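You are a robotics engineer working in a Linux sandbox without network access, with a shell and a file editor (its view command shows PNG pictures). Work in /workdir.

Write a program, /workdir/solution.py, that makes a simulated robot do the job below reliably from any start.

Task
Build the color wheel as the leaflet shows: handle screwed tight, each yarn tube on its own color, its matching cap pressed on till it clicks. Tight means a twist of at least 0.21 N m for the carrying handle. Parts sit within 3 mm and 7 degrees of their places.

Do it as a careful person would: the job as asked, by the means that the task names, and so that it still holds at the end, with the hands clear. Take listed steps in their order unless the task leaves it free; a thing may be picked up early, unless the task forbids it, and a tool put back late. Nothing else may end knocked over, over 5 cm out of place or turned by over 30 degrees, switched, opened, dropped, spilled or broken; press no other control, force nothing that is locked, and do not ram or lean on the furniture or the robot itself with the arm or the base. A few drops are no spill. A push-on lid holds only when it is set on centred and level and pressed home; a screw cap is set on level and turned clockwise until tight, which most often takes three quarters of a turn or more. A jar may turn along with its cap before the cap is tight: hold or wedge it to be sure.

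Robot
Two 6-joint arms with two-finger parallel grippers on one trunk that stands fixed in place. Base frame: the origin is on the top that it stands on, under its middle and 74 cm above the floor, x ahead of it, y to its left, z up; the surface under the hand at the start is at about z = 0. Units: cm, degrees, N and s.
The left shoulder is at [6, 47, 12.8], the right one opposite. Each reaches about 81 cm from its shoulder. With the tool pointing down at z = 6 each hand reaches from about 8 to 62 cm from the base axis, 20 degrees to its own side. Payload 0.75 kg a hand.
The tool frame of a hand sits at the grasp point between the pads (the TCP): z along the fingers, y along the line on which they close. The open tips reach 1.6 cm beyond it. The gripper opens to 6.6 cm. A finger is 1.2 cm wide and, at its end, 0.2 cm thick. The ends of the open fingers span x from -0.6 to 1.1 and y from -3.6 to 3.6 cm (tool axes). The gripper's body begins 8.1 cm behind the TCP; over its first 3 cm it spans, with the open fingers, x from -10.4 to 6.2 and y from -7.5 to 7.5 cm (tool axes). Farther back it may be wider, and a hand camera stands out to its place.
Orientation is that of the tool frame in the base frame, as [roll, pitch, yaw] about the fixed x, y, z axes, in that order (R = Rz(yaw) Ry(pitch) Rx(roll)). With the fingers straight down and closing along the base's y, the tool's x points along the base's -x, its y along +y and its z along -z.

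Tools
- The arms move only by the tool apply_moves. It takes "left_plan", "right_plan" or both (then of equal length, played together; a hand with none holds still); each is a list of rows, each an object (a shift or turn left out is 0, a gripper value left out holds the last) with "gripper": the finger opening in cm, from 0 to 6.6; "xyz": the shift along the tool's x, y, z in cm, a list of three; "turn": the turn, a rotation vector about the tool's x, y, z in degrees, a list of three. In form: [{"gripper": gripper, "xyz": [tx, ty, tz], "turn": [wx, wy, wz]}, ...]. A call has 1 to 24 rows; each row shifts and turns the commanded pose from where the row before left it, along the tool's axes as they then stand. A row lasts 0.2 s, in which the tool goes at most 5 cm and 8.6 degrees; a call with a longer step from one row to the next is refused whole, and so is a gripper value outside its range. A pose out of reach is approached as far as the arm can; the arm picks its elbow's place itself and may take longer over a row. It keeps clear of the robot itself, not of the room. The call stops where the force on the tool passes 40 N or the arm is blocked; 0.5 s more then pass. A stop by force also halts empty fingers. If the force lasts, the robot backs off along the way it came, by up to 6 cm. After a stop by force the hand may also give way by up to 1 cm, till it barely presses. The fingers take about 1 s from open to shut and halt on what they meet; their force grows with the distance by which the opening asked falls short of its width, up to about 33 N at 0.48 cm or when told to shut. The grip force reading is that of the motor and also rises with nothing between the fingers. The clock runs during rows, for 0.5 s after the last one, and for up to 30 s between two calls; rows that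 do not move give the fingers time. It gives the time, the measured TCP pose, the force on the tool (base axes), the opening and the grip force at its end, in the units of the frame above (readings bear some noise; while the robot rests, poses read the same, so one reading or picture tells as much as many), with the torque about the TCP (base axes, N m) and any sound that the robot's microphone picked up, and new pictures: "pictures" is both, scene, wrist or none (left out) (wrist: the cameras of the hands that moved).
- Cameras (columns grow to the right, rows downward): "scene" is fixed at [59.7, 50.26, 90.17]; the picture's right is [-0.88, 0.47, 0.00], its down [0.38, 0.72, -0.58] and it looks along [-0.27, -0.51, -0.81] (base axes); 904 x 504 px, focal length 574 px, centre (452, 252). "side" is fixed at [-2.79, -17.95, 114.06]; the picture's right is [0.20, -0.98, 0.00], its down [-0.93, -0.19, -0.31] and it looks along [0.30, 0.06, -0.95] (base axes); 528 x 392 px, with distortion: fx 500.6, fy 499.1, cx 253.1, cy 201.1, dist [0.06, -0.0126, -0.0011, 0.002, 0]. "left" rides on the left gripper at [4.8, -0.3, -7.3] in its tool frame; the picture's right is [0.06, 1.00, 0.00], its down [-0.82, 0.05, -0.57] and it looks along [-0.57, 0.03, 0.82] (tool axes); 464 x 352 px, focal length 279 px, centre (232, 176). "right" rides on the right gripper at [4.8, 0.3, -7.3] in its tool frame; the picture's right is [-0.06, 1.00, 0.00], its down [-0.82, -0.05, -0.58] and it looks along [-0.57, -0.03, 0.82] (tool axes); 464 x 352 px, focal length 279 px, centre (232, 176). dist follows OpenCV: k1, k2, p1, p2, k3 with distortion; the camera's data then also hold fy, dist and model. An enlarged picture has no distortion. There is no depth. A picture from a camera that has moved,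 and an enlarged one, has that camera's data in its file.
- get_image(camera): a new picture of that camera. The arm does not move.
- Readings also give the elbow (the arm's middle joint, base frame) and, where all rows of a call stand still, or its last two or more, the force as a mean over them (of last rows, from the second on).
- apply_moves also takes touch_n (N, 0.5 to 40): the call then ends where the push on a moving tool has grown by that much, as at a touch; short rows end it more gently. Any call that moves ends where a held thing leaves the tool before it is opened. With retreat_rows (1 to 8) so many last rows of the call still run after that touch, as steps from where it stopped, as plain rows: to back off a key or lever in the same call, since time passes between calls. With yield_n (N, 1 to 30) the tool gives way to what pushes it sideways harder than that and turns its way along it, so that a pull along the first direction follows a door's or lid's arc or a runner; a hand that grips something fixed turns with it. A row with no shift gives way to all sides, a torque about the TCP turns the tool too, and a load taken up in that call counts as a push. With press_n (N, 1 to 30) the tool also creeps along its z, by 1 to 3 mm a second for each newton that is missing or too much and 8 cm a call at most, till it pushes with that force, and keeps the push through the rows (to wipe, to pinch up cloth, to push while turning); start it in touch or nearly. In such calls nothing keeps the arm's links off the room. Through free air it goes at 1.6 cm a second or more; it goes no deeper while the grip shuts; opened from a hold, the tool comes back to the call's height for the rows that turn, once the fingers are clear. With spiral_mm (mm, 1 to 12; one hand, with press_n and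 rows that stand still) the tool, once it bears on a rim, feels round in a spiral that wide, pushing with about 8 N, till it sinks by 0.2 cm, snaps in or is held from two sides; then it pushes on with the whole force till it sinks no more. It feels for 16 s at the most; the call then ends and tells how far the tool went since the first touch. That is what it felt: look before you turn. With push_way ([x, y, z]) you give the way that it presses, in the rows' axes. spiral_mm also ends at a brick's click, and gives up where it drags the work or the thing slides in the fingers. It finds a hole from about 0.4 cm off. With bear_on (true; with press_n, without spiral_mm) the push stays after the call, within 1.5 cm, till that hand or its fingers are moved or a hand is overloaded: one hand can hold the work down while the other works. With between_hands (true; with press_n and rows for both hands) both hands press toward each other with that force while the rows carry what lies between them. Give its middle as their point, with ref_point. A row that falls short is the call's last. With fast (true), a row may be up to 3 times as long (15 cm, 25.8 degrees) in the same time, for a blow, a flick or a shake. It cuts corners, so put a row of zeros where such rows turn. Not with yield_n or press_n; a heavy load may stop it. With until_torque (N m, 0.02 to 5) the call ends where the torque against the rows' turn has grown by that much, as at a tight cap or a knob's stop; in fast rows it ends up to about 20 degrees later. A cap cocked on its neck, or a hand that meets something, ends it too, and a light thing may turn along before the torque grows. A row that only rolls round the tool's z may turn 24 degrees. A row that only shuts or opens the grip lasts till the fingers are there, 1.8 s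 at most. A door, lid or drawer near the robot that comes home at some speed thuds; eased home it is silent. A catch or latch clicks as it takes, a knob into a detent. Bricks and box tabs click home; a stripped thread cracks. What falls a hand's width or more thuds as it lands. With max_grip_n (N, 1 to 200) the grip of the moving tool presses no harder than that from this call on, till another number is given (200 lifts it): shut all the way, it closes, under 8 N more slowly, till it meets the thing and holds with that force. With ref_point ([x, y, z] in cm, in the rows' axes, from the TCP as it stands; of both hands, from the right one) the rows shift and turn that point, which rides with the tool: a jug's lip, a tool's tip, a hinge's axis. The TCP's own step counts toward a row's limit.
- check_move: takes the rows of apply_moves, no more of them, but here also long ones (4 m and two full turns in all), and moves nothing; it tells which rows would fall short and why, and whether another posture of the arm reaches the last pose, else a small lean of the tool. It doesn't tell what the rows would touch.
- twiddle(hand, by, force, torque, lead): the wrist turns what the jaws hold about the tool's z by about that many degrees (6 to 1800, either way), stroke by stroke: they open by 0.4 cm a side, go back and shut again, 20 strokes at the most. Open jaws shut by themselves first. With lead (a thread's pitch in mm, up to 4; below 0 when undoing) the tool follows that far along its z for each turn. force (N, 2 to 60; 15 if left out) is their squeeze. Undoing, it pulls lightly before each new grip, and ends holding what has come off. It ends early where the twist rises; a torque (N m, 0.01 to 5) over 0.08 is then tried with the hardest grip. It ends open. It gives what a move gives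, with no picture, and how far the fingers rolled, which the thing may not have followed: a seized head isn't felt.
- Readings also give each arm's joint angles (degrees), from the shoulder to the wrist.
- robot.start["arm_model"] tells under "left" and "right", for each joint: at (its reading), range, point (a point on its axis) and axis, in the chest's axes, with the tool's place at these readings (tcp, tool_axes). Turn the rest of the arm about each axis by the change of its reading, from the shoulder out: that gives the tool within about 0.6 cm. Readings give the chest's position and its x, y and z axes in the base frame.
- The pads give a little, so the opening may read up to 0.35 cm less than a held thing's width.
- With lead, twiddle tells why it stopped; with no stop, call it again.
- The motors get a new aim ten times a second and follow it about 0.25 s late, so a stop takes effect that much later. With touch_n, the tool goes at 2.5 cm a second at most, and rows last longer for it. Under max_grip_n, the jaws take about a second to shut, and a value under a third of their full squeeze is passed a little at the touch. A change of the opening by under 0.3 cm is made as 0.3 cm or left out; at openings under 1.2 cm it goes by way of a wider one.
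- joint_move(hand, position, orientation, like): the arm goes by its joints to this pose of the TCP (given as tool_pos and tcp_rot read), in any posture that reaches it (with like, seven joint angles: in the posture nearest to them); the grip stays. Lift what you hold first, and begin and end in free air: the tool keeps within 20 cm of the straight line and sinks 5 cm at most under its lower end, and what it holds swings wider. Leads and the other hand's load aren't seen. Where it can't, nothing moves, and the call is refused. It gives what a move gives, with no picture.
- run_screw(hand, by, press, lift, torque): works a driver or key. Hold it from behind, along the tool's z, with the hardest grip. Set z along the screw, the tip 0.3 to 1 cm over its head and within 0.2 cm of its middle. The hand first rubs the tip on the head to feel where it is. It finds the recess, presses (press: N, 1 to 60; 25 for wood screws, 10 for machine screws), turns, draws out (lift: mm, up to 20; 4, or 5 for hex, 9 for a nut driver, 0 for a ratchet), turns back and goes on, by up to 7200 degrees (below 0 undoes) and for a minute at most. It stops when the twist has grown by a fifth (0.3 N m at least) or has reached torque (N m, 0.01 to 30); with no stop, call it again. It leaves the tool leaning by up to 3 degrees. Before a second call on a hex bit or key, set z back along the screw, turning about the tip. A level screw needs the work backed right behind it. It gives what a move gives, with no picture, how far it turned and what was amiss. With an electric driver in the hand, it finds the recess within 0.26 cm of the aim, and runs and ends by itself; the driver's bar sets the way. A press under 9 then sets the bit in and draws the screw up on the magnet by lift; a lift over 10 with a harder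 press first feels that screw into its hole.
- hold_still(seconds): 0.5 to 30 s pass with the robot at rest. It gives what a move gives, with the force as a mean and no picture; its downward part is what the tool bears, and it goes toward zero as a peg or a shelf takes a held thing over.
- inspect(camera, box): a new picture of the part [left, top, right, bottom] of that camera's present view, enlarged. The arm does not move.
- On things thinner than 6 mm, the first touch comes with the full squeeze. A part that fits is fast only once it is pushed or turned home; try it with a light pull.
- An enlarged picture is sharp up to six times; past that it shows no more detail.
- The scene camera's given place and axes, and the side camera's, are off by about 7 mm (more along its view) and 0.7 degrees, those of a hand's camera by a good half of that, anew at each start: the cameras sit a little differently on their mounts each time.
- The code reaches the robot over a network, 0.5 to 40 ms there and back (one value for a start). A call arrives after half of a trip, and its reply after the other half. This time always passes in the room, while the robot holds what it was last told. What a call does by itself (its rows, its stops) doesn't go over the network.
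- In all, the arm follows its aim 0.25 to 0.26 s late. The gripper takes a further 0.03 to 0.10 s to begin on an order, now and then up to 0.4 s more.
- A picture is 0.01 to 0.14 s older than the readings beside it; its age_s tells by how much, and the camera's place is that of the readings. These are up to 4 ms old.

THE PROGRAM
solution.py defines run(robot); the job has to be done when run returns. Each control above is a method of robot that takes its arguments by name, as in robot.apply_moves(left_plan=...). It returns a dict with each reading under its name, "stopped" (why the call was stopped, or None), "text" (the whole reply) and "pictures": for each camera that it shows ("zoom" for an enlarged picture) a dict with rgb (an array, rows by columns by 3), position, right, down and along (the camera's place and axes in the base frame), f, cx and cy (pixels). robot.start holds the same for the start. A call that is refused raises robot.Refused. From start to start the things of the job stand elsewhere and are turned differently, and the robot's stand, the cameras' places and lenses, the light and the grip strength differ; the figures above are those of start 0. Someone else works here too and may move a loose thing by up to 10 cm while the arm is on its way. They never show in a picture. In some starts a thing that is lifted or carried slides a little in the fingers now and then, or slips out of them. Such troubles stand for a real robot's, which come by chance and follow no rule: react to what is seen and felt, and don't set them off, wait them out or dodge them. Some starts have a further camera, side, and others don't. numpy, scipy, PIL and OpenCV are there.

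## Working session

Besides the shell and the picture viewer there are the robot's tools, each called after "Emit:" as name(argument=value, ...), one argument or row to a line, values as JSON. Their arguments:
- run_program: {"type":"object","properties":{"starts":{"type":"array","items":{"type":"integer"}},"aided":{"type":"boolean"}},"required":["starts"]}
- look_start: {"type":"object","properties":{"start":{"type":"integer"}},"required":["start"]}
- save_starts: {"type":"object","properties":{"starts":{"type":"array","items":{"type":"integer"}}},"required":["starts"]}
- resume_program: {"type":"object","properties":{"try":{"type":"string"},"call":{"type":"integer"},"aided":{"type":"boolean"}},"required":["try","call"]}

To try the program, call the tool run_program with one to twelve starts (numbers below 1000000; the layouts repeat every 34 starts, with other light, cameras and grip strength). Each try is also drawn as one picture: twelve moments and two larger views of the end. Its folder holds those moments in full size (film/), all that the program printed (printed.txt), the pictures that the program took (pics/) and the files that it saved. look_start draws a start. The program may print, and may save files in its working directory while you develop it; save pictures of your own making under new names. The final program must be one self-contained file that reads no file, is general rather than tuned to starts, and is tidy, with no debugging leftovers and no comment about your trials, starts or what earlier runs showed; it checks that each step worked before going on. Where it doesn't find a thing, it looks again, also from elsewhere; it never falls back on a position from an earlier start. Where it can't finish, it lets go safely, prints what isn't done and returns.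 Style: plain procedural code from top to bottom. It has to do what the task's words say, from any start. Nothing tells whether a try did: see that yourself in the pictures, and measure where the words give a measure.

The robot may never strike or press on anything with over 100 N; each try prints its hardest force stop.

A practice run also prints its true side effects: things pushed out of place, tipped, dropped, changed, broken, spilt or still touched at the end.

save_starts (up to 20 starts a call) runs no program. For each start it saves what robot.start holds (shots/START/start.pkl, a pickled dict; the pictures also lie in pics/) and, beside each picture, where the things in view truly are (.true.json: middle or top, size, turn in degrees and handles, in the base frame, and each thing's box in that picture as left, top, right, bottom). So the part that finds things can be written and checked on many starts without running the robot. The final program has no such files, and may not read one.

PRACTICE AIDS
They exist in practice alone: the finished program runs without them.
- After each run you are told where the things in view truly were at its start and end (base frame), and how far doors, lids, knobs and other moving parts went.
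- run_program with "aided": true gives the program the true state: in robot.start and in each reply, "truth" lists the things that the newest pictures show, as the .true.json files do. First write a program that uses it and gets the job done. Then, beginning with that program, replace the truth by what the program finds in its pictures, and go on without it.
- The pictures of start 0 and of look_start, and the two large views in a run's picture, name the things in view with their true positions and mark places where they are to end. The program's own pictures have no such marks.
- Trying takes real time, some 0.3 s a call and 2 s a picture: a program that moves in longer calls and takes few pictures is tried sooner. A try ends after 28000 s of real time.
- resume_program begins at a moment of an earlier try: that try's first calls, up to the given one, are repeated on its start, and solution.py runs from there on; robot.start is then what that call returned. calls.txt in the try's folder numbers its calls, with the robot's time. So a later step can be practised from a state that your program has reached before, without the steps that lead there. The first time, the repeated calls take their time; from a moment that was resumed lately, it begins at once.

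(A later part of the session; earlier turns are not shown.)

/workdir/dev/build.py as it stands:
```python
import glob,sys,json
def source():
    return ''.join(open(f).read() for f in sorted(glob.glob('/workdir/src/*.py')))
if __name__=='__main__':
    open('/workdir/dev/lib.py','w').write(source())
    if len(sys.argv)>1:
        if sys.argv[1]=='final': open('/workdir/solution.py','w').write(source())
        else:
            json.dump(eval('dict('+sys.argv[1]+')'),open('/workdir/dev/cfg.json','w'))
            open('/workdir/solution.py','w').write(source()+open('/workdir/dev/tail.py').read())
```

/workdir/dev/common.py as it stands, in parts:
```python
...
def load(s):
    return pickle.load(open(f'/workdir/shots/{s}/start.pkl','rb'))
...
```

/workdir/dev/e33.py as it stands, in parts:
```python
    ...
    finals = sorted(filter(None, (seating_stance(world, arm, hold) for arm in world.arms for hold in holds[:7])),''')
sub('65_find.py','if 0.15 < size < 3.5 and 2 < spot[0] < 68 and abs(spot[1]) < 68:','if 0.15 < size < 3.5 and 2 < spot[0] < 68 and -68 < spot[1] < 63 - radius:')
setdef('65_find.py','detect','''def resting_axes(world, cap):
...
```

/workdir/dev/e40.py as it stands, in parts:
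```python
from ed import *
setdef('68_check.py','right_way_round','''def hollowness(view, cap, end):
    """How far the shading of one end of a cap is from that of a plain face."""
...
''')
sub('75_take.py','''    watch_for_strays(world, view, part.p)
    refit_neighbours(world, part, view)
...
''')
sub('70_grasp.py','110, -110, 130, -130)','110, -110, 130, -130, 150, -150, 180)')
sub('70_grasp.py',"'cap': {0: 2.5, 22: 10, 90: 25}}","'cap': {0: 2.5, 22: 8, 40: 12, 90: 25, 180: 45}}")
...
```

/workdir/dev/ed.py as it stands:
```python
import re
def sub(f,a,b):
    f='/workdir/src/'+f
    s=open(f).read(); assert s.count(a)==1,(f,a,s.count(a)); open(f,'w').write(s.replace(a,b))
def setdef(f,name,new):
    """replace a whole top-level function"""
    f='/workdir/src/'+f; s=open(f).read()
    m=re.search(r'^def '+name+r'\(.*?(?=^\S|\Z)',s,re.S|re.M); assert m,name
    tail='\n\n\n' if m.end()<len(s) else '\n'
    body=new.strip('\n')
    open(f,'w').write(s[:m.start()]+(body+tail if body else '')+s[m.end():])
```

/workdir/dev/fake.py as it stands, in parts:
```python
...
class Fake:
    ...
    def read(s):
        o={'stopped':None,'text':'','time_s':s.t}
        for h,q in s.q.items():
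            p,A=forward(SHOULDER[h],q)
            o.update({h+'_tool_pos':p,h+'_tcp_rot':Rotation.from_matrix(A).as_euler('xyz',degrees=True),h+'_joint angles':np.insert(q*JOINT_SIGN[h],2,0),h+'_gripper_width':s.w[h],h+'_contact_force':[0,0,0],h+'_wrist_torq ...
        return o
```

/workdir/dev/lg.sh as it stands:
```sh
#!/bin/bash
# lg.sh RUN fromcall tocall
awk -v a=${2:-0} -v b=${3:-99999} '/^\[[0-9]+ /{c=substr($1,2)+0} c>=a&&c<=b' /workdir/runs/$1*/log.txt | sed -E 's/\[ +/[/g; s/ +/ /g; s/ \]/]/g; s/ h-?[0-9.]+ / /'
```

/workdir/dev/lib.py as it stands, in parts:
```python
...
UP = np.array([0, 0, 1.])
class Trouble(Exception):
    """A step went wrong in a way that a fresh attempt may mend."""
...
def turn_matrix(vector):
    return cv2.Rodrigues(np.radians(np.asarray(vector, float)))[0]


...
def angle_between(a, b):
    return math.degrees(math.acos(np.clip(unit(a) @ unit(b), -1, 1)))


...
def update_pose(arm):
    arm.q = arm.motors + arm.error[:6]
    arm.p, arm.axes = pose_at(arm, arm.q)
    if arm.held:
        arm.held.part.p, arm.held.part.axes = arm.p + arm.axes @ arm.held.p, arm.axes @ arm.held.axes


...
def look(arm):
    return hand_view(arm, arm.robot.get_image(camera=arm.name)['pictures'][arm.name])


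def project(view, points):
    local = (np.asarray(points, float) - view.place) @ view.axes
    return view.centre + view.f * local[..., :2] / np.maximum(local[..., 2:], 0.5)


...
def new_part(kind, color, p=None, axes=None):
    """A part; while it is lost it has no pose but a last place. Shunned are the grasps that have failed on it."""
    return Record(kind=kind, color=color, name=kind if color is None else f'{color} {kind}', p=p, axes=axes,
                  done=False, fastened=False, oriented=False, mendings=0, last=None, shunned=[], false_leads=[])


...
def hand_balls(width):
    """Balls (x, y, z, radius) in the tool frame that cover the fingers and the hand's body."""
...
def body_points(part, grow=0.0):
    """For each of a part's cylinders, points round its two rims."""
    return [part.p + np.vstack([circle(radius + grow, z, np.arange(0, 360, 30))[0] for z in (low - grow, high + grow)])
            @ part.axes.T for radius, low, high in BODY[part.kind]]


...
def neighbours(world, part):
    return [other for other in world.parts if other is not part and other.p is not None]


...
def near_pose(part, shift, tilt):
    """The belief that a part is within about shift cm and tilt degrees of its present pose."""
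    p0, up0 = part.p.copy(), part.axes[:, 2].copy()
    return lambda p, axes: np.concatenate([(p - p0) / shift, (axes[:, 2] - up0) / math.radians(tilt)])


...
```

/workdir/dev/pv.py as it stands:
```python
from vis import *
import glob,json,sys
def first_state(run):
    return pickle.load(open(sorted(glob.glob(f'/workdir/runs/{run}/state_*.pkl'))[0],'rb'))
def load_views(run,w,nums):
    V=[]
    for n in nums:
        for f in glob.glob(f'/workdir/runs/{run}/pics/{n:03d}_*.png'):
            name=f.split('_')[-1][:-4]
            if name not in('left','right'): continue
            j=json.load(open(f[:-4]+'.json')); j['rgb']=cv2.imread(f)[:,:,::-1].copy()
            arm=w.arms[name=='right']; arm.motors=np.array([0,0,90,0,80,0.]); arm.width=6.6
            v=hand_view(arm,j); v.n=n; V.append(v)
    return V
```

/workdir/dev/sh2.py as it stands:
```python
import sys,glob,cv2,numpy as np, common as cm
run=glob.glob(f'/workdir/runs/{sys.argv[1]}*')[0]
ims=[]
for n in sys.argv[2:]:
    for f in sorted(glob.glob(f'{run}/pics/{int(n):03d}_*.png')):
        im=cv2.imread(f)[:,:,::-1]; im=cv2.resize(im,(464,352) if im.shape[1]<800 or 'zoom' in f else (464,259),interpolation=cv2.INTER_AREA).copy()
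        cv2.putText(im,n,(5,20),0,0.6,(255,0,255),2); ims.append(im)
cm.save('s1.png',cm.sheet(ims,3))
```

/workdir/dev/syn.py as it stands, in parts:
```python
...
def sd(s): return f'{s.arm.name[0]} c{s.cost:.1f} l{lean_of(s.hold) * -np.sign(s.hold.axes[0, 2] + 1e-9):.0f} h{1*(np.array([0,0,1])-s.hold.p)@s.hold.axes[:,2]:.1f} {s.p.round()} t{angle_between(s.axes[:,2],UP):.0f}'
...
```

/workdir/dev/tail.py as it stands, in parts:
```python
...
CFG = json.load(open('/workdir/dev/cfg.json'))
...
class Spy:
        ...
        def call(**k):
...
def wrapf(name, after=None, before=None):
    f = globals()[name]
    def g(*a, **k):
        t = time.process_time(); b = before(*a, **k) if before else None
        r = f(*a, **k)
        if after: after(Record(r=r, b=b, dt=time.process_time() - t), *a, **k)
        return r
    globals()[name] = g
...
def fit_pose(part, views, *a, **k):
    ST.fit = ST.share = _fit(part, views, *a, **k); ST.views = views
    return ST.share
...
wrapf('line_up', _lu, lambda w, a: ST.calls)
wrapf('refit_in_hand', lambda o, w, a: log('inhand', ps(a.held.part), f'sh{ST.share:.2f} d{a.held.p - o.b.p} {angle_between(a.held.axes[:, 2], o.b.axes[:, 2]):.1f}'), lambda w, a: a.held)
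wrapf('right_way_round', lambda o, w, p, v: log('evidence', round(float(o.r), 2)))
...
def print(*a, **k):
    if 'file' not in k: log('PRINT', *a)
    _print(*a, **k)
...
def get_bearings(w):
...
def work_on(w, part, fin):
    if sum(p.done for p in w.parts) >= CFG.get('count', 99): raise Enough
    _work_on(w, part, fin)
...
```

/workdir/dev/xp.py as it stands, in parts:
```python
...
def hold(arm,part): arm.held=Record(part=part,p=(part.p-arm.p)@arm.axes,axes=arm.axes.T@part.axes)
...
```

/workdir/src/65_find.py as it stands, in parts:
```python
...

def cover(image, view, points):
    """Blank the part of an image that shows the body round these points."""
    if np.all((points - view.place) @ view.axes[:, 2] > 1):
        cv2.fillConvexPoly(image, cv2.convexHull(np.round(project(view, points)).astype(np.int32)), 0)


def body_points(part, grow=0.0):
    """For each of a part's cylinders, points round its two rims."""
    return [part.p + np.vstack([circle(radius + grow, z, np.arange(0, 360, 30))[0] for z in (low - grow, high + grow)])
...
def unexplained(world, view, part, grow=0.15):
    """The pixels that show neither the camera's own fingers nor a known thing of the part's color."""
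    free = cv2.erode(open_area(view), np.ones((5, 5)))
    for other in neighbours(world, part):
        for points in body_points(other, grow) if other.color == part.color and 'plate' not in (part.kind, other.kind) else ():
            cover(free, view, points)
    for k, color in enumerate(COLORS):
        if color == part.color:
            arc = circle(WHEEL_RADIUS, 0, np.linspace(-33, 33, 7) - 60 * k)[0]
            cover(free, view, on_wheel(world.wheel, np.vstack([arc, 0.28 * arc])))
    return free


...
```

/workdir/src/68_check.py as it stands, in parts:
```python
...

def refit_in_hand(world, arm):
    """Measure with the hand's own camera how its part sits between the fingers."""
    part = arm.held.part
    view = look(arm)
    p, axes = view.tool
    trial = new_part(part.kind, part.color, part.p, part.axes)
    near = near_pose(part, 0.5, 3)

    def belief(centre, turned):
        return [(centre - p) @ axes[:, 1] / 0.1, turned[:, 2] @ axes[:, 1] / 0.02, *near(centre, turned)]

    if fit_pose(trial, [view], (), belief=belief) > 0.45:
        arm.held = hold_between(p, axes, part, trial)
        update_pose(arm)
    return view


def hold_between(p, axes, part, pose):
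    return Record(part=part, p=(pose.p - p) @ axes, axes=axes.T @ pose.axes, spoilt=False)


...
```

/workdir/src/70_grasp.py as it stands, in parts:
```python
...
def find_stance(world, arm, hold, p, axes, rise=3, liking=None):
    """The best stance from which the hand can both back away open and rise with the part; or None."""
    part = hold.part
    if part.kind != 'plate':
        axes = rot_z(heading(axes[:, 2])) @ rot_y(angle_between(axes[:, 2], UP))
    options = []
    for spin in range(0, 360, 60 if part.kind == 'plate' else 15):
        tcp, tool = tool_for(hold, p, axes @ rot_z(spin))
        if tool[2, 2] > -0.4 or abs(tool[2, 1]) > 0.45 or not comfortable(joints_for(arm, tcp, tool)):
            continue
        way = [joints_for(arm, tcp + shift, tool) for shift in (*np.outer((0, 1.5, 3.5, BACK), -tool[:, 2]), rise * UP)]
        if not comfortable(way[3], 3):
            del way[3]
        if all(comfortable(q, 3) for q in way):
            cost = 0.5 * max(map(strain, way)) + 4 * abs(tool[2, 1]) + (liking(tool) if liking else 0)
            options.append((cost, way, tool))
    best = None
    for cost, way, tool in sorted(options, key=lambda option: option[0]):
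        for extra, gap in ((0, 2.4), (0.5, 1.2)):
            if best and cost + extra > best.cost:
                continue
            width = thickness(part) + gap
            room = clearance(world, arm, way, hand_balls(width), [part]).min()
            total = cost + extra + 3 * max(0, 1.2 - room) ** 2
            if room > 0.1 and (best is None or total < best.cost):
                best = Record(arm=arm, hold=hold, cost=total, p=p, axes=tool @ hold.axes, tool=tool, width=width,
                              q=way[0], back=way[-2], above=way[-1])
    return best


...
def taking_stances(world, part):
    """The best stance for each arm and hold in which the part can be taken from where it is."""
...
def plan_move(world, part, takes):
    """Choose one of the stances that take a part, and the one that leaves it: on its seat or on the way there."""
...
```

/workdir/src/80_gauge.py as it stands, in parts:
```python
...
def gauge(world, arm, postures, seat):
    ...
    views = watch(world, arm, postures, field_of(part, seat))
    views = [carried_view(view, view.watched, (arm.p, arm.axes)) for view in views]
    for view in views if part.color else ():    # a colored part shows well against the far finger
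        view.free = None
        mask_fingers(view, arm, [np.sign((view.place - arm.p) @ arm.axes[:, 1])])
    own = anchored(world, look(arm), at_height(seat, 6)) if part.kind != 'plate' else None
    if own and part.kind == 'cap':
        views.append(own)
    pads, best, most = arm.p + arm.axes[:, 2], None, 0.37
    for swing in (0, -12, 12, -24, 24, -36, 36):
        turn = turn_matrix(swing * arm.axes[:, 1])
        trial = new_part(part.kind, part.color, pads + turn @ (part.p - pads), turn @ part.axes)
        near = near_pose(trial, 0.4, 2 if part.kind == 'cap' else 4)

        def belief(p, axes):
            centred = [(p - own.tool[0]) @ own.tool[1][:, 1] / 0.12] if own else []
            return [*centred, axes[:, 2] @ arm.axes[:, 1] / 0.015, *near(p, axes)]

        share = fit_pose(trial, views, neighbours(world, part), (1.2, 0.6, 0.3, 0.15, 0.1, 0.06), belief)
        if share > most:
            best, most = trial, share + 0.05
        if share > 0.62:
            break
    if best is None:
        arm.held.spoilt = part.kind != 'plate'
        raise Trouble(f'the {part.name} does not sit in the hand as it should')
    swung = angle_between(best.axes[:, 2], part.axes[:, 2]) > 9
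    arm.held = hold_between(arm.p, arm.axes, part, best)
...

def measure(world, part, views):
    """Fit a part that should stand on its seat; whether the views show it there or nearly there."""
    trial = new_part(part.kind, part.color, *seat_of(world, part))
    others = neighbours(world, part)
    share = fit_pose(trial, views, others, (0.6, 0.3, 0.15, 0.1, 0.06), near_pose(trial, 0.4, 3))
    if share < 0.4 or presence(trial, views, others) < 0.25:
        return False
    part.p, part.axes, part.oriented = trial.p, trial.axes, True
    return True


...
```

```bash
cd /workdir/dev; bash lg.sh 040 | cut -c1-420; ls ../runs/040*/pics | tail -4
```

```text
[319 0s] wheel [27.81 -11.76 -90.11]
[319 0s] PLAN 1.2s orange tube 
 take left c9.0 lean-60 p[13.4 7.79 1.17] w3.7 q[-98. 16. 120. 48. 45. -137.] 
 put left c1.4 lean-60 p[10. -8. 4.75] w4.9 q[-68. 33. 93. -76. 55. -64.]
[320 436s] PLAY 2 F [-1.7 -5.1 -1.1] p [8.27 9.33 7.19] | ["left joints allow a turn about the tool's z of: [90.0, -40.0]"]
[321 436s] refit orange tube [13.25 7.83 1.25] up[-57.27 0.23 1.82] T[13.7, 8.0, 1.2] t90 sh0.97 d[-0.15 0.05 0.08]
[322 437s] PLAY 4 F [-0.8 -0.7 2.3] p [10.42 8.46 3.67] | ["left joints allow a turn about the tool's z of: [90.0, -40.0]"]
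[323 437s] refit orange tube [13.47 7.76 1.16] up[-57.3 -0.09 -0.55] T[13.7, 8.0, 1.2] t90 sh0.97 d[0.21 -0.07 -0.09]
[324 438s] PLAY 2 F [1.2 0.6 3.] p [11.01 8.25 2.68] | ["left joints allow a turn about the tool's z of: [90.0, -40.0]"]
[325 439s] PLAY 1 F [-3.6 6.1 13.7] p [11.05 8.06 2.39] | ["left joints allow a turn about the tool's z of: [90.0, -40.0]"]
[325 439s] the fingers met something on their way to the orange tube
[325 439s] pole gap 1.4634628275477755 [5.44 3.73 10.47] floor 0.021494323536326826
[326 439s] END cpu 3.319021245
364_left.json
364_left.png
367_scene.json
367_scene.png
```

```bash
cd /workdir/dev; python -c "
import cv2,glob
im=cv2.imread(glob.glob('/workdir/runs/040*/pics/367_scene.png')[0]); cv2.imwrite('/workdir/view/s1.png',cv2.resize(im[0:330,380:904],None,fx=2.4,fy=2.4,interpolation=cv2.INTER_CUBIC))"
```

```text
(no output)
```

View /workdir/view/s1.png

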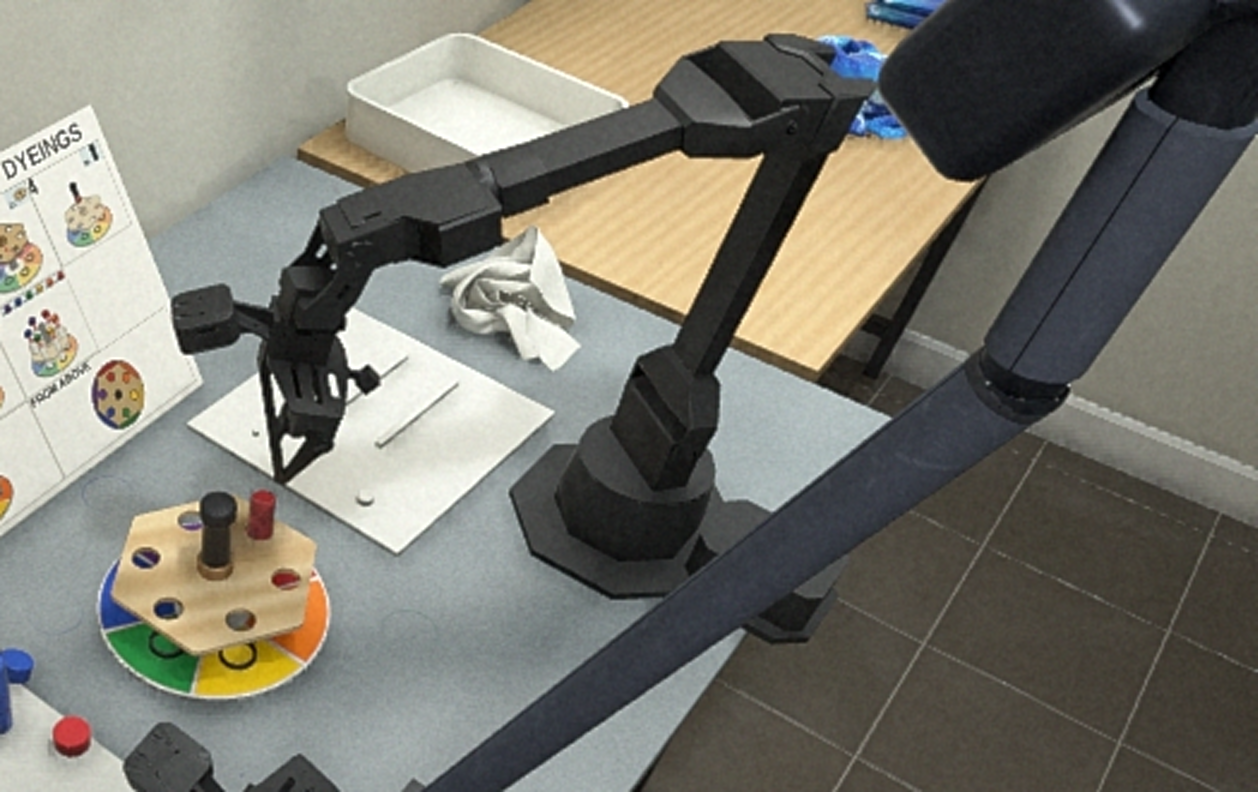

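```bash
cd /workdir/dev; python - <<'EOF'
from ed import *
sub('70_grasp.py','''    best = None
    for cost, way, tool in sorted(options''','''    best, ground = None, np.vstack(body_points(new_part(part.kind, None, p, axes)))[:, 2].min()
    for cost, way, tool in sorted(options''')
sub('70_grasp.py','''            total = cost + extra + 3 * max(0, 1.2 - room) ** 2
''','''            tips = p[2] + ((hand_balls(width)[:, :3] - hold.p) @ tool[2]).min()
            total = cost + extra + 3 * max(0, 1.2 - room) ** 2 + 25 * max(0, ground + 0.2 - tips)
''')
EOF
python build.py; python - <<'EOF'
from syn import *
w=pickle.load(open('/workdir/runs/039_start222/state_0319.pkl','rb')); p=[p for p in w.parts if p.name=='orange tube'][0]; p.shunned=[]
T=taking_stances(w,p); print([sd(s) for s in T[:8]]); print([sd(s) for s in plan_move(w,p,T)[:2]])
EOF
cat > pn.py <<'EOF'
# pn.py RUN call... -> picture numbers by time
import sys,glob,json
run=glob.glob(f'/workdir/runs/{sys.argv[1]}*')[0]
C=[l.split() for l in open(run+'/calls.txt')]
shots=[c[0] for c in C if c[-1] in('get_image','inspect')]
P=sorted({int(f.split('/')[-1].split('_')[0]) for f in glob.glob(run+'/pics/*.png')}-{0})
m=dict(zip(shots,P)); print(*[m[c] for c in sys.argv[2:]])
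EOF
python sh2.py 039_start221 $(python pn.py 039_start221 325 338)
```

```text
['l c0.2 l-90 h3.3 [13.  8.  1.] t90', 'r c0.3 l-90 h3.3 [13.  8.  1.] t90', 'l c0.4 l-110 h3.3 [13.  8.  1.] t90', 'r c0.6 l-110 h3.3 [13.  8.  1.] t90', 'l c0.8 l-90 h1.5 [13.  8.  1.] t90', 'r c0.9 l-90 h1.5 [13.  8.  1.] t90', 'l c1.0 l110 h3.3 [13.  8.  1.] t90', 'l c1.0 l-110 h1.5 [13.  8.  1.] t90']
['l c15.5 l-60 h1.5 [13.  8.  1.] t90', 'l c1.4 l-60 h1.5 [10. -8.  5.] t0']
```

View /workdir/view/s1.png

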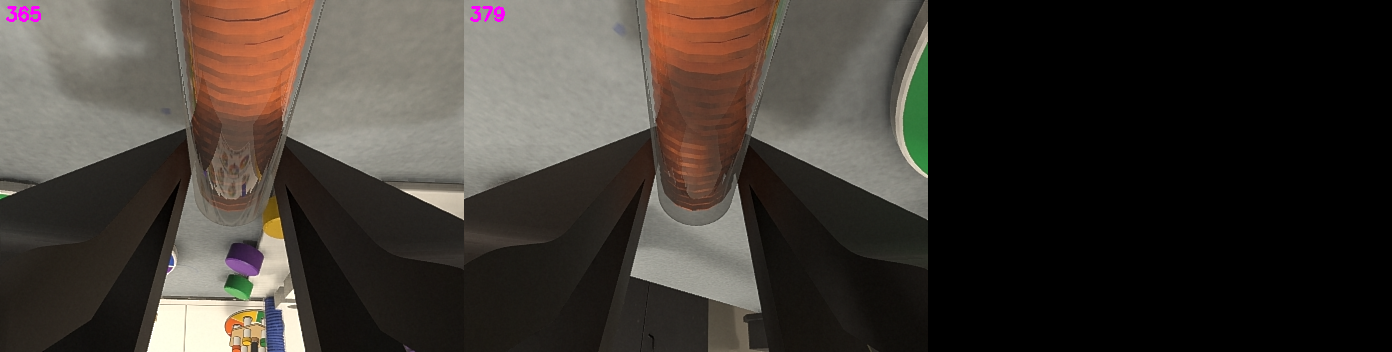

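```bash
cd /workdir/dev; python - <<'EOF'
from ed import *
sub('70_grasp.py','25 * max(0, ground','50 * max(0, ground')
setdef('65_find.py','cover','''def cover(image, view, points):
    """Blank the part of an image that shows the body round these points."""
    deepest = points[np.argmax(points @ view.axes[:, 2])]
    points = np.vstack(np.linspace(points, deepest, 16))
    ahead = points[(points - view.place) @ view.axes[:, 2] > 1]
    if len(ahead):
        cv2.fillConvexPoly(image, cv2.convexHull(np.round(project(view, ahead)).astype(np.int32)), 0)
''')
sub('65_find.py','''        for points in body_points(other, grow) if other.color == part.color and 'plate' not in (part.kind, other.kind) else ():
            cover(free, view, points)
''','''        alike = other.color == part.color and 'plate' not in (part.kind, other.kind)
        brass = other.kind == 'handle' and part.color in ('orange', 'yellow')
        for points in body_points(other, grow) if alike or brass else ():
            cover(free, view, points)
''')
EOF
python build.py; bash lg.sh 039_start223 285 305 | cut -c1-160; bash lg.sh 039_start226 825 840 | cut -c1-160;  bash lg.sh 039_start228 686 702 | cut -c1-160; bash lg.sh 039_start221 78 95 | cut -c1-160; grep -h "orange cap" ../runs/039_start228/log.txt | head -1;  grep -h "blue cap" ../runs/039_start226/log.txt | head -1
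```

```text
[287 425s] lowered [-0.03 0.07 1.11] F [-1.2 -0.5 9.1] red tube [43.96 -39.94 5.86]
[288 426s] grip right 4.9 -> 4.88
[289 428s] PLAN 0.6s red tube 
 take right c0.0 lean-0 p[43.96 -39.94 5.86] w4.9 q[10. 9. 103. 0. 67. -52.] 
 seat right c0.1 lean-0 p[39.44 -12.01 5.75] w4.9 q[46. 28. 75. 0. 77. 16.]
[291 431s] PRINT red tube: the red tube is not where it was
[299 440s] detect 0.1s 
 red tube [39.97 -36.85 1.89] up[36.26 -44. 5.72] T[40.1, -36.3, 2.0] t90
[301 442s] refit red tube [40.07 -36.85 2.17] up[36.74 -43.83 3.47] T[40.1, -36.3, 2.0] t90 sh0.90 d[0.1 0.01 0.29]
[301 442s] evidence -2.66
[301 442s] PLAN 1.0s red tube 
 take right c1.8 lean60 p[40.07 -36.85 2.17] w4.9 q[36. 11. 124. -45. 51. -63.] 
 put right c0.4 lean60 p[44. -40. 5.55] w4.9 q[-10. 38. 87. 42. 101. -140.]
[303 448s] refit red tube [39.77 -36.54 2.11] up[-35.82 44.53 -4.17] T[40.1, -36.3, 2.0] t90 sh0.97 d[-0.3 0.31 -0.06]
[305 449s] refit red tube [39.78 -36.58 2.04] up[-35.95 44.56 -2.32] T[40.1, -36.3, 2.0] t90 sh0.97 d[0.01 -0.04 -0.08]
[825 1006s] grip left 5.5 -> 5.38
[826 1007s] PLAN 0.1s blue cap 
 take right c1.7 lean-0 p[11.94 6.13 0.56] w5.5 q[84. 43. 65. 0. 72. -6.] 
 seat right c0.1 lean-0 p[21.93 -16.35 10.] w5.5 q[63. 2. 111. 0. 67. 33.]
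[829 1015s] PRINT blue cap: the blue cap is not where it was
[837 1022s] detect 0.1s 
 blue cap [13.26 15.32 1.48] up[0. 0. 57.3] T[13.5, 15.2, 0.8] t0
[837 1022s] PLAN 0.1s blue cap 
 take right c0.1 lean20 p[13.26 15.32 1.48] w5.5 q[83. 49. 55. 3. 57. -9.] 
 seat right c0.8 lean20 p[21.93 -16.35 10.] w5.5 q[70. -7. 125. -17. 49. 50.]
[840 1028s] refit blue cap [13.31 15.31 0.77] up[-0.01 -0. 57.3] T[13.5, 15.2, 0.8] t0 sh0.96 d[0.06 -0.01 -0.7]
[840 1028s] evidence 2.0
[686 817s] MEASURED True red cap [27.03 -9.5 9.93] up[-0.76 -1.59 57.27] T[26.7, -9.0, 10.0] t0 sh0.75/0.98 n2 [0.04 -0.05 -0.07]
[686 817s] PLAN 0.2s orange cap 
 take left c0.6 lean10 p[25.21 21.04 1.78] w5.5 q[-51. 1. 130. -6. 39. 29.] 
 seat left c0.4 lean10 p[29.43 -3.75 10.] w5.5 q[-67. 37. 58. 4. 76. -22.]
[688 820s] refit orange cap [25.3 20.94 1.41] up[-0.06 -0. 57.3] T[24.7, 21.4, 1.6] t0 sh0.96 d[0.08 -0.1 -0.37]
[688 820s] evidence 1.26
[690 822s] PRINT orange cap: the orange cap is not where it was
[691 822s] grip left 5.5 -> 5.47
[700 834s] detect 0.1s 
 orange cap [31.64 28.54 1.83] up[0. 0. 57.3] T[31.0, 29.0, 1.6] t0
[700 834s] PLAN 0.2s orange cap 
 take left c0.5 lean10 p[31.64 28.54 1.83] w5.5 q[-39. 0. 132. 6. 39. -28.] 
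 seat left c0.4 lean10 p[29.43 -3.75 10.] w5.5 q[-67. 37. 58. 4. 76. -22.]
[702 837s] refit orange cap [31.67 28.54 1.45] up[-0.01 0.02 57.3] T[31.0, 29.0, 1.6] t0 sh0.96 d[0.03 0. -0.38]
[702 837s] evidence 1.63
[78 100s] lowered [-0.17 -0. 0.77] F [-4.5 -2.8 7.8] handle [41.82 -20. 3.28]
[79 102s] grip right 5.6 -> 5.6
[80 104s] PLAN 0.4s spacer 
 take right c1.3 lean60 p[26.26 -24.4 1.47] w5.4 q[60. 14. 116. -16. 66. -37.] 
 put right c0.5 lean60 p[34. -28. 2.9] w5.4 q[13. 35. 95. 37. 99. -148.]
[82 107s] PRINT spacer: the spacer is not where it was
[90 117s] detect 0.1s 
 spacer [26.27 -24.41 2.56] up[0. 0. 57.3] T[26.3, -24.2, 2.9] t0
[90 117s] PLAN 0.1s spacer 
 take right c0.0 lean-0 p[26.27 -24.41 2.56] w5.4 q[48. 1. 126. 0. 53. 3.] 
 seat right c0.0 lean-0 p[31.13 -6.71 3.1] w5.4 q[58. 29. 82. 0. 68. 28.]
[92 120s] refit spacer [26.21 -24.38 2.81] up[-0.02 0.1 57.3] T[26.3, -24.2, 2.9] t0 sh0.81 d[-0.06 0.03 0.24]
[94 122s] refit spacer [26.21 -24.36 2.74] up[0.02 0.02 57.3] T[26.3, -24.2, 2.9] t0 sh0.82 d[0. 0.02 -0.07]
    orange cap [25.21 21.04  1.78] up[ 0.   0.  57.3] h0.0 T[24.7, 21.4, 1.6] t0 
    blue cap [19.72 30.91  1.83] up[ 0.   0.  57.3] h0.0 T[20.1, 30.8, 1.6] t0 
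```

```bash
cd /workdir/dev; bash lg.sh 039_start223 266 287 | cut -c1-160;  bash lg.sh 039_start223 306 320 | cut -c1-160; python sh2.py 039_start223 $(python pn.py 039_start223 $(awk '$1>=272 && $1<=292 && ($4=="get_image"||$4=="inspect"){print $1}' ../runs/039_start223/calls.txt))
```

```text
[267 396s] MEASURED True handle [33.24 -11.75 10.43] up[-0. 1.37 57.28] T[33.4, -11.5, 10.5] t0 sh0.78/0.94 n2 [-0. 0.01 -0.07]
[269 400s] refit red tube [49.01 0.87 1.36] up[-8.33 56.68 -1.11] T[49.2, 0.8, 1.3] t90 sh0.94 d[-0.13 -0.04 0.07]
[269 400s] evidence -2.3
[269 400s] PLAN 0.6s red tube 
 take right c5.4 lean60 p[49.01 0.87 1.36] w4.9 q[45. 51. 55. 20. 47. 112.] 
 put right c0.4 lean60 p[44. -40. 5.55] w4.9 q[-10. 40. 87. 42. 98. -142.]
[272 407s] refit red tube [48.98 0.55 1.49] up[8.33 -56.69 0.07] T[49.2, 0.8, 1.3] t90 sh0.93 d[-0.03 -0.32 0.14]
[274 408s] refit red tube [48.99 0.64 1.4] up[8.1 -56.71 1.34] T[49.2, 0.8, 1.3] t90 sh0.94 d[0.01 0.09 -0.09]
[277 412s] grip right 0 -> 2.38
[281 420s] inhand red tube [44.05 -39.97 8.55] up[-0.21 -0.22 57.3] T[43.8, -38.6, 8.3] t22 sh0.41 d[0. 0. 0.] 0.0
[287 425s] lowered [-0.03 0.07 1.11] F [-1.2 -0.5 9.1] red tube [43.96 -39.94 5.86]
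[308 452s] grip right 0 -> 2.36
[311 457s] inhand red tube [43.7 -39.9 8.41] up[-0.47 -0.73 57.29] T[44.3, -40.0, 8.1] t2 sh0.98 d[0.06 0.01 0.46] 0.7
[316 461s] lowered [-0.01 0.01 1.07] F [-1.9 0.4 8.1] red tube [43.99 -39.99 5.82]
[317 462s] grip right 4.9 -> 4.86
[318 463s] PLAN 0.6s red tube 
 take right c0.0 lean-0 p[43.99 -39.99 5.82] w4.9 q[11. 9. 103. 0. 68. 32.] 
 seat right c0.1 lean-0 p[39.44 -12.01 5.75] w4.9 q[46. 28. 75. 0. 77. 16.]
[320 467s] refit red tube [44.03 -40.18 5.78] up[-0. -0.01 57.3] T[44.5, -40.0, 5.6] t0 sh0.93 d[0.05 -0.18 -0.05]
```

View /workdir/view/s1.png

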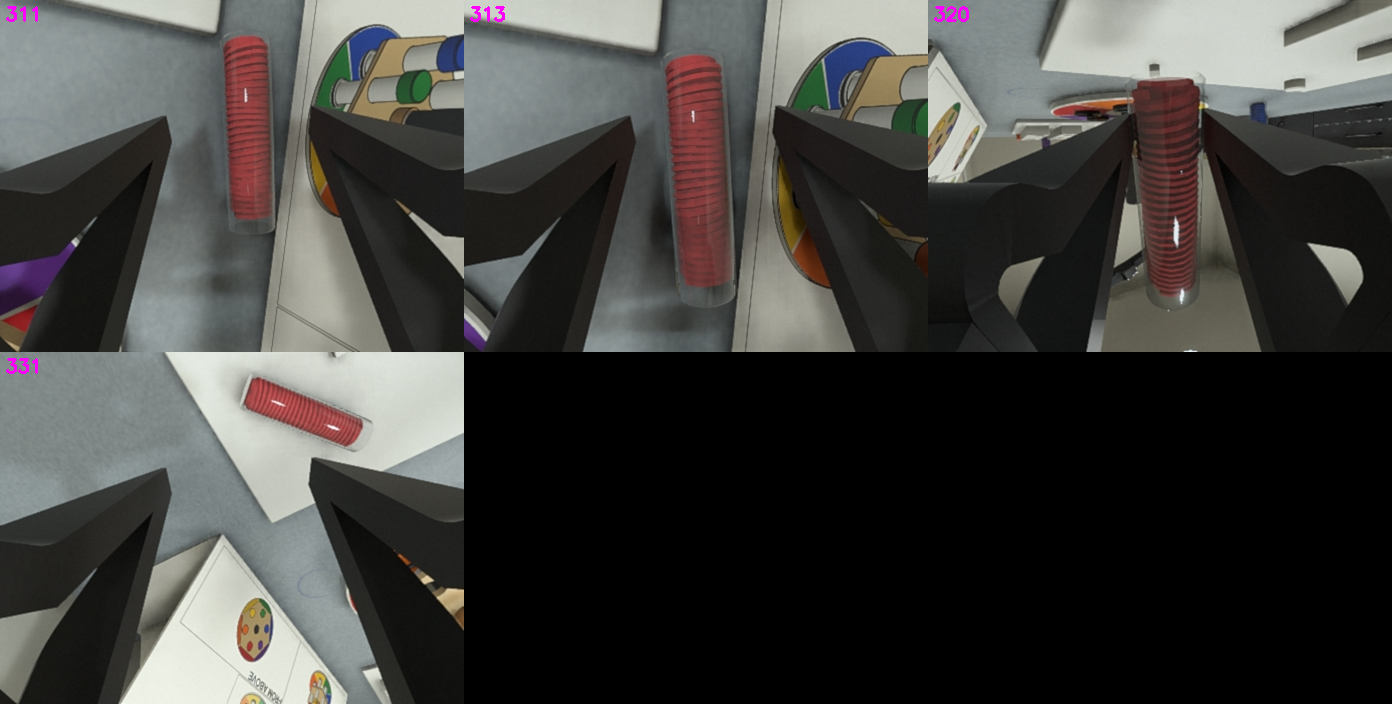

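```bash
cd /workdir/dev; python - <<'EOF'
from ed import *
setdef('68_check.py','refit_in_hand','''def swung_fit(arm, views, others, reaches, belief, least):
    """The held part fitted to views, also as if it had swung about the pads; None if too little of it agrees."""
    part = arm.held.part
    pads, best = arm.p + arm.axes[:, 2], None
    for swing in (0, -12, 12, -24, 24, -36, 36):
        turn = turn_matrix(swing * arm.axes[:, 1])
        trial = new_part(part.kind, part.color, pads + turn @ (part.p - pads), turn @ part.axes)
        near = near_pose(trial, 0.4, 2 if part.kind == 'cap' else 4)
        share = fit_pose(trial, views, others, reaches, lambda p, axes: [*belief(p, axes), *near(p, axes)])
        if share > least:
            best, least = trial, share + 0.05
        if share > 0.62:
            break
    return best


def correct_hold(arm, pose):
    """Take a measured pose for that of the held part; one that has swung far calls for a new plan."""
    part = arm.held.part
    swung = angle_between(pose.axes[:, 2], part.axes[:, 2]) > 9
    arm.held = hold_between(arm.p, arm.axes, part, pose)
    update_pose(arm)
    if swung:
        raise Trouble(f'the {part.name} has turned in the fingers')


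def refit_in_hand(arm):
    """Measure with the hand's own camera how its part sits between the fingers."""
    view, across = look(arm), arm.axes[:, 1]

    def belief(p, axes):
        return (p - arm.p) @ across / 0.1, axes[:, 2] @ across / 0.02

    pose = swung_fit(arm, [view], (), (0.8, 0.4, 0.2, 0.1, 0.06), belief, 0.45)
    if pose:
        correct_hold(arm, pose)
    return view
''')
s=open('/workdir/src/80_gauge.py').read()
a=s.index("    pads, best, most ="); b=s.index("def measure(")
s=s[:a]+'''
    def belief(p, axes):
        centred = [(p - own.tool[0]) @ own.tool[1][:, 1] / 0.12] if own else []
        return *centred, axes[:, 2] @ arm.axes[:, 1] / 0.015

    pose = swung_fit(arm, views, neighbours(world, part), (1.2, 0.6, 0.3, 0.15, 0.1, 0.06), belief, 0.37)
    if pose is None:
        arm.held.spoilt = part.kind != 'plate'
        raise Trouble(f'the {part.name} does not sit in the hand as it should')
    correct_hold(arm, pose)


'''+s[b:]
open('/workdir/src/80_gauge.py','w').write(s)
sub('75_take.py','refit_in_hand(world, arm)','refit_in_hand(arm)')
s=open('tail.py').read()
s=s.replace("wrapf('refit_in_hand', lambda o, w, a:","wrapf('refit_in_hand', lambda o, a:").replace("lambda w, a: a.held)","lambda a: a.held)")
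open('tail.py','w').write(s)
EOF
ls ../runs/039_start223/state_02[67]*; cat > h_one.py <<'EOF'
def build(world):
    get_bearings(world)
    for name in CFG['parts']:
        part=[p for p in world.parts if p.name==name][0]
        work_on(world,part,lambda: part.done)
    raise Enough
EOF
python build.py "dump=1,state='/workdir/runs/039_start223/state_0267.pkl',hook='/workdir/dev/h_one.py',parts=['red tube']"
```

```text
../runs/039_start223/state_0267.pkl
```

Emit:
resume_program(
  try="039_start223",
  call=267,
  aided=true,
)

```text
start 223: the program ran to its end; ended at 525 s after 105 calls; force stops 0; side effects: none; picture: runs/041_start223/film.png
truly, at the start (base frame, cm): color wheel base middle [33.5, -11.5, 4.3], turned -92.0 degrees; long spacer middle [45.7, -33.0, 2.9], turned 81.0 degrees; tube guide plate middle [27.0, -48.2, 2.4], turned 11.0 degrees; red yarn tube middle [49.2, 0.8, 1.3], turned -171.0 degrees; orange yarn tube middle [30.9, 13.7, 5.6], turned 55.0 degrees; yellow yarn tube middle [34.4, 32.7, 5.6], turned -82.0 degrees; green yarn tube middle [27.3, 8.8, 5.6], turned 76.0 degrees; blue yarn tube middle [34.9, 0.3, 2.0], turned 168.0 degrees; purple yarn tube middle [39.4, 32.8, 5.6], turned 69.0 degrees; carrying handle middle [35.8, -28.3, 2.2], turned -15.0 degrees; red tube cap middle [24.9, 17.5, 1.6], turned 3.0 degrees; orange tube cap middle [44.8, 32.8, 1.6], turned -93.0 degrees; yellow tube cap middle [20.0, 32.8, 1.3], turned -146.0 degrees; green tube cap middle [33.4, 24.9, 1.6], turned 118.0 degrees; blue tube cap middle [22.2, 7.7, 1.6], turned -175.0 degrees; purple tube cap middle [29.8, 32.5, 1.6], turned 4.0 degrees
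truly, at the end (base frame, cm): color wheel base middle [33.4, -11.5, 4.3], turned -92.0 degrees; long spacer middle [33.3, -11.6, 3.1], turned 96.0 degrees; tube guide plate middle [33.4, -11.5, 6.2], turned 28.0 degrees; red yarn tube middle [39.5, -11.8, 5.8], turned -74.0 degrees; orange yarn tube middle [30.9, 13.7, 5.6], turned 55.0 degrees; yellow yarn tube middle [34.4, 32.7, 5.6], turned -82.0 degrees; green yarn tube middle [27.3, 8.8, 5.6], turned 76.0 degrees; blue yarn tube middle [15.4, -17.6, 4.8], turned -163.0 degrees; purple yarn tube middle [39.4, 32.8, 5.6], turned 69.0 degrees; carrying handle middle [33.4, -11.5, 10.5], turned -154.0 degrees; red tube cap middle [24.9, 17.5, 1.6], turned 3.0 degrees; yellow tube cap middle [20.0, 32.8, 1.3], turned -146.0 degrees; green tube cap middle [33.4, 24.9, 1.6], turned 118.0 degrees; blue tube cap middle [22.2, 7.7, 1.6], turned -175.0 degrees; purple tube cap middle [29.8, 32.5, 1.6], turned 4.0 degrees; color wheel leaflet middle [61.3, -8.2, 13.3], turned -90.0 degrees
red tube: the right arm was stopped: stopped in row 3 (right hand): the held thing left the tool; the commanded pose is now the measured one
```

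```bash
cd /workdir/dev; bash lg.sh 041 | grep -v "refit\|grip" | cut -c1-160
```

```text
[267 0s] wheel [33.25 -11.75 -2.85]
[269 400s] evidence -2.38
[269 400s] PLAN 0.6s red tube 
 take right c10.7 lean60 p[49.02 0.92 1.34] w3.7 q[45. 51. 55. 20. 47. 112.] 
 put right c0.4 lean60 p[44. -40. 5.55] w4.9 q[-10. 40. 87. 42. 98. -142.]
[278 414s] STOP stopped in row 3 (right hand): the held thing left the tool; the commanded pose is now the measured one
[278 414s] PRINT red tube: the right arm was stopped: stopped in row 3 (right hand): the held thing left the tool; the commanded pose is now the measured one
[289 428s] detect 0.1s 
 red tube [44.42 0.5 1.26] up[-5.72 56.97 2.35] T[44.5, 0.5, 1.3] t90
[292 433s] evidence -2.81
[292 433s] PLAN 3.0s red tube 
 take left c0.7 lean110 p[44.36 0.62 1.35] w4.9 q[-48. 54. 45. -12. 66. 39.] 
 put left c0.5 lean110 p[48. 48. 1.25] w4.9 q[5. 19. 108. -23. 42. 66.]
[302 449s] inhand red tube [48.2 47.81 4.09] up[40.31 -40.72 0.67] T[47.5, 48.4, 4.4] t87 sh0.78 d[-0.13 -0.08 0.29] 0.4
[311 456s] lowered [0.05 0.03 0.35] F [-6.9 0.8 12.9] red tube [48.05 48.03 0.8]
[313 459s] PLAN 0.9s red tube 
 take left c1.6 lean60 p[48.05 48.03 0.8] w4.9 q[-10. 43. 69. 17. 93. 32.] 
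 put left c0.3 lean60 p[12. -6. 4.75] w4.9 q[-64. 46. 65. -58. 89. 113.]
[323 474s] inhand red tube [11.53 -5.93 7.7] up[0.8 0.18 57.29] T[11.9, -5.9, 7.7] t3 sh0.98 d[0.11 0.02 0.04] 0.4
[330 480s] lowered [0.08 -0.04 0.78] F [1.2 0.2 6.7] red tube [12.06 -6.07 4.74]
[332 483s] PLAN 0.9s red tube 
 take right c0.0 lean-0 p[12.06 -6.07 4.74] w4.9 q[81. 15. 96. 0. 69. 40.] 
 seat right c0.1 lean-0 p[39.44 -12.01 5.75] w4.9 q[46. 28. 75. 0. 77. 16.]
[348 505s] gauge 0.5s red tube [39.61 -12.05 12.19] up[-0.03 1.07 57.29] T[39.7, -11.8, 12.2] t1 sh0.97 n2 miss[0.17 -0.13] d[0.18 -0.14 0.01]
[354 510s] gauge 0.4s red tube [39.37 -12.03 11.37] up[0.14 -0.29 57.3] T[39.5, -11.7, 11.4] t0 sh0.94 n2 miss[-0.08 0.] d[-0. -0.03 -0.09]
[356 512s] lined up [0.06 -0.01 0.36] calls 2
[367 520s] lowered [-0.02 -0.04 0.07] F [0.8 2.2 5.5] red tube [39.42 -12.05 5.72]
[372 525s] MEASURED True red tube [39.47 -12.15 5.72] up[-1.55 2.47 57.23] T[39.5, -11.8, 5.8] t0 sh0.84/0.95 n2 [0.03 -0.15 -0.03]
[372 525s] END cpu 13.604636852
```

```bash
cd /workdir/dev; cat > t56.py <<'EOF'
from pv import *
import lib
w=pickle.load(open('/workdir/runs/039_start223/state_0267.pkl','rb'))
v=load_views('039_start223',w,[320])[0]; v.width=2.38; arm=w.arms[1]; arm.p,arm.axes=v.tool; arm.motors=v.motors
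p=[p for p in w.parts if p.name=='red tube'][0]; p.p,p.axes=np.array([44.05,-39.97,8.55]),np.eye(3)
arm.held=hold_between(arm.p,arm.axes,p,p); lib.look=lambda a:v
try: lib.refit_in_hand(arm)
except Trouble as t: print(t)
print(p.p,angle_between(p.axes[:,2],UP))
EOF
python t56.py; python build.py "dump=1"
```

```text
the red tube has turned in the fingers
[ 43.59 -39.08   8.4 ] 24.71750180589799
```

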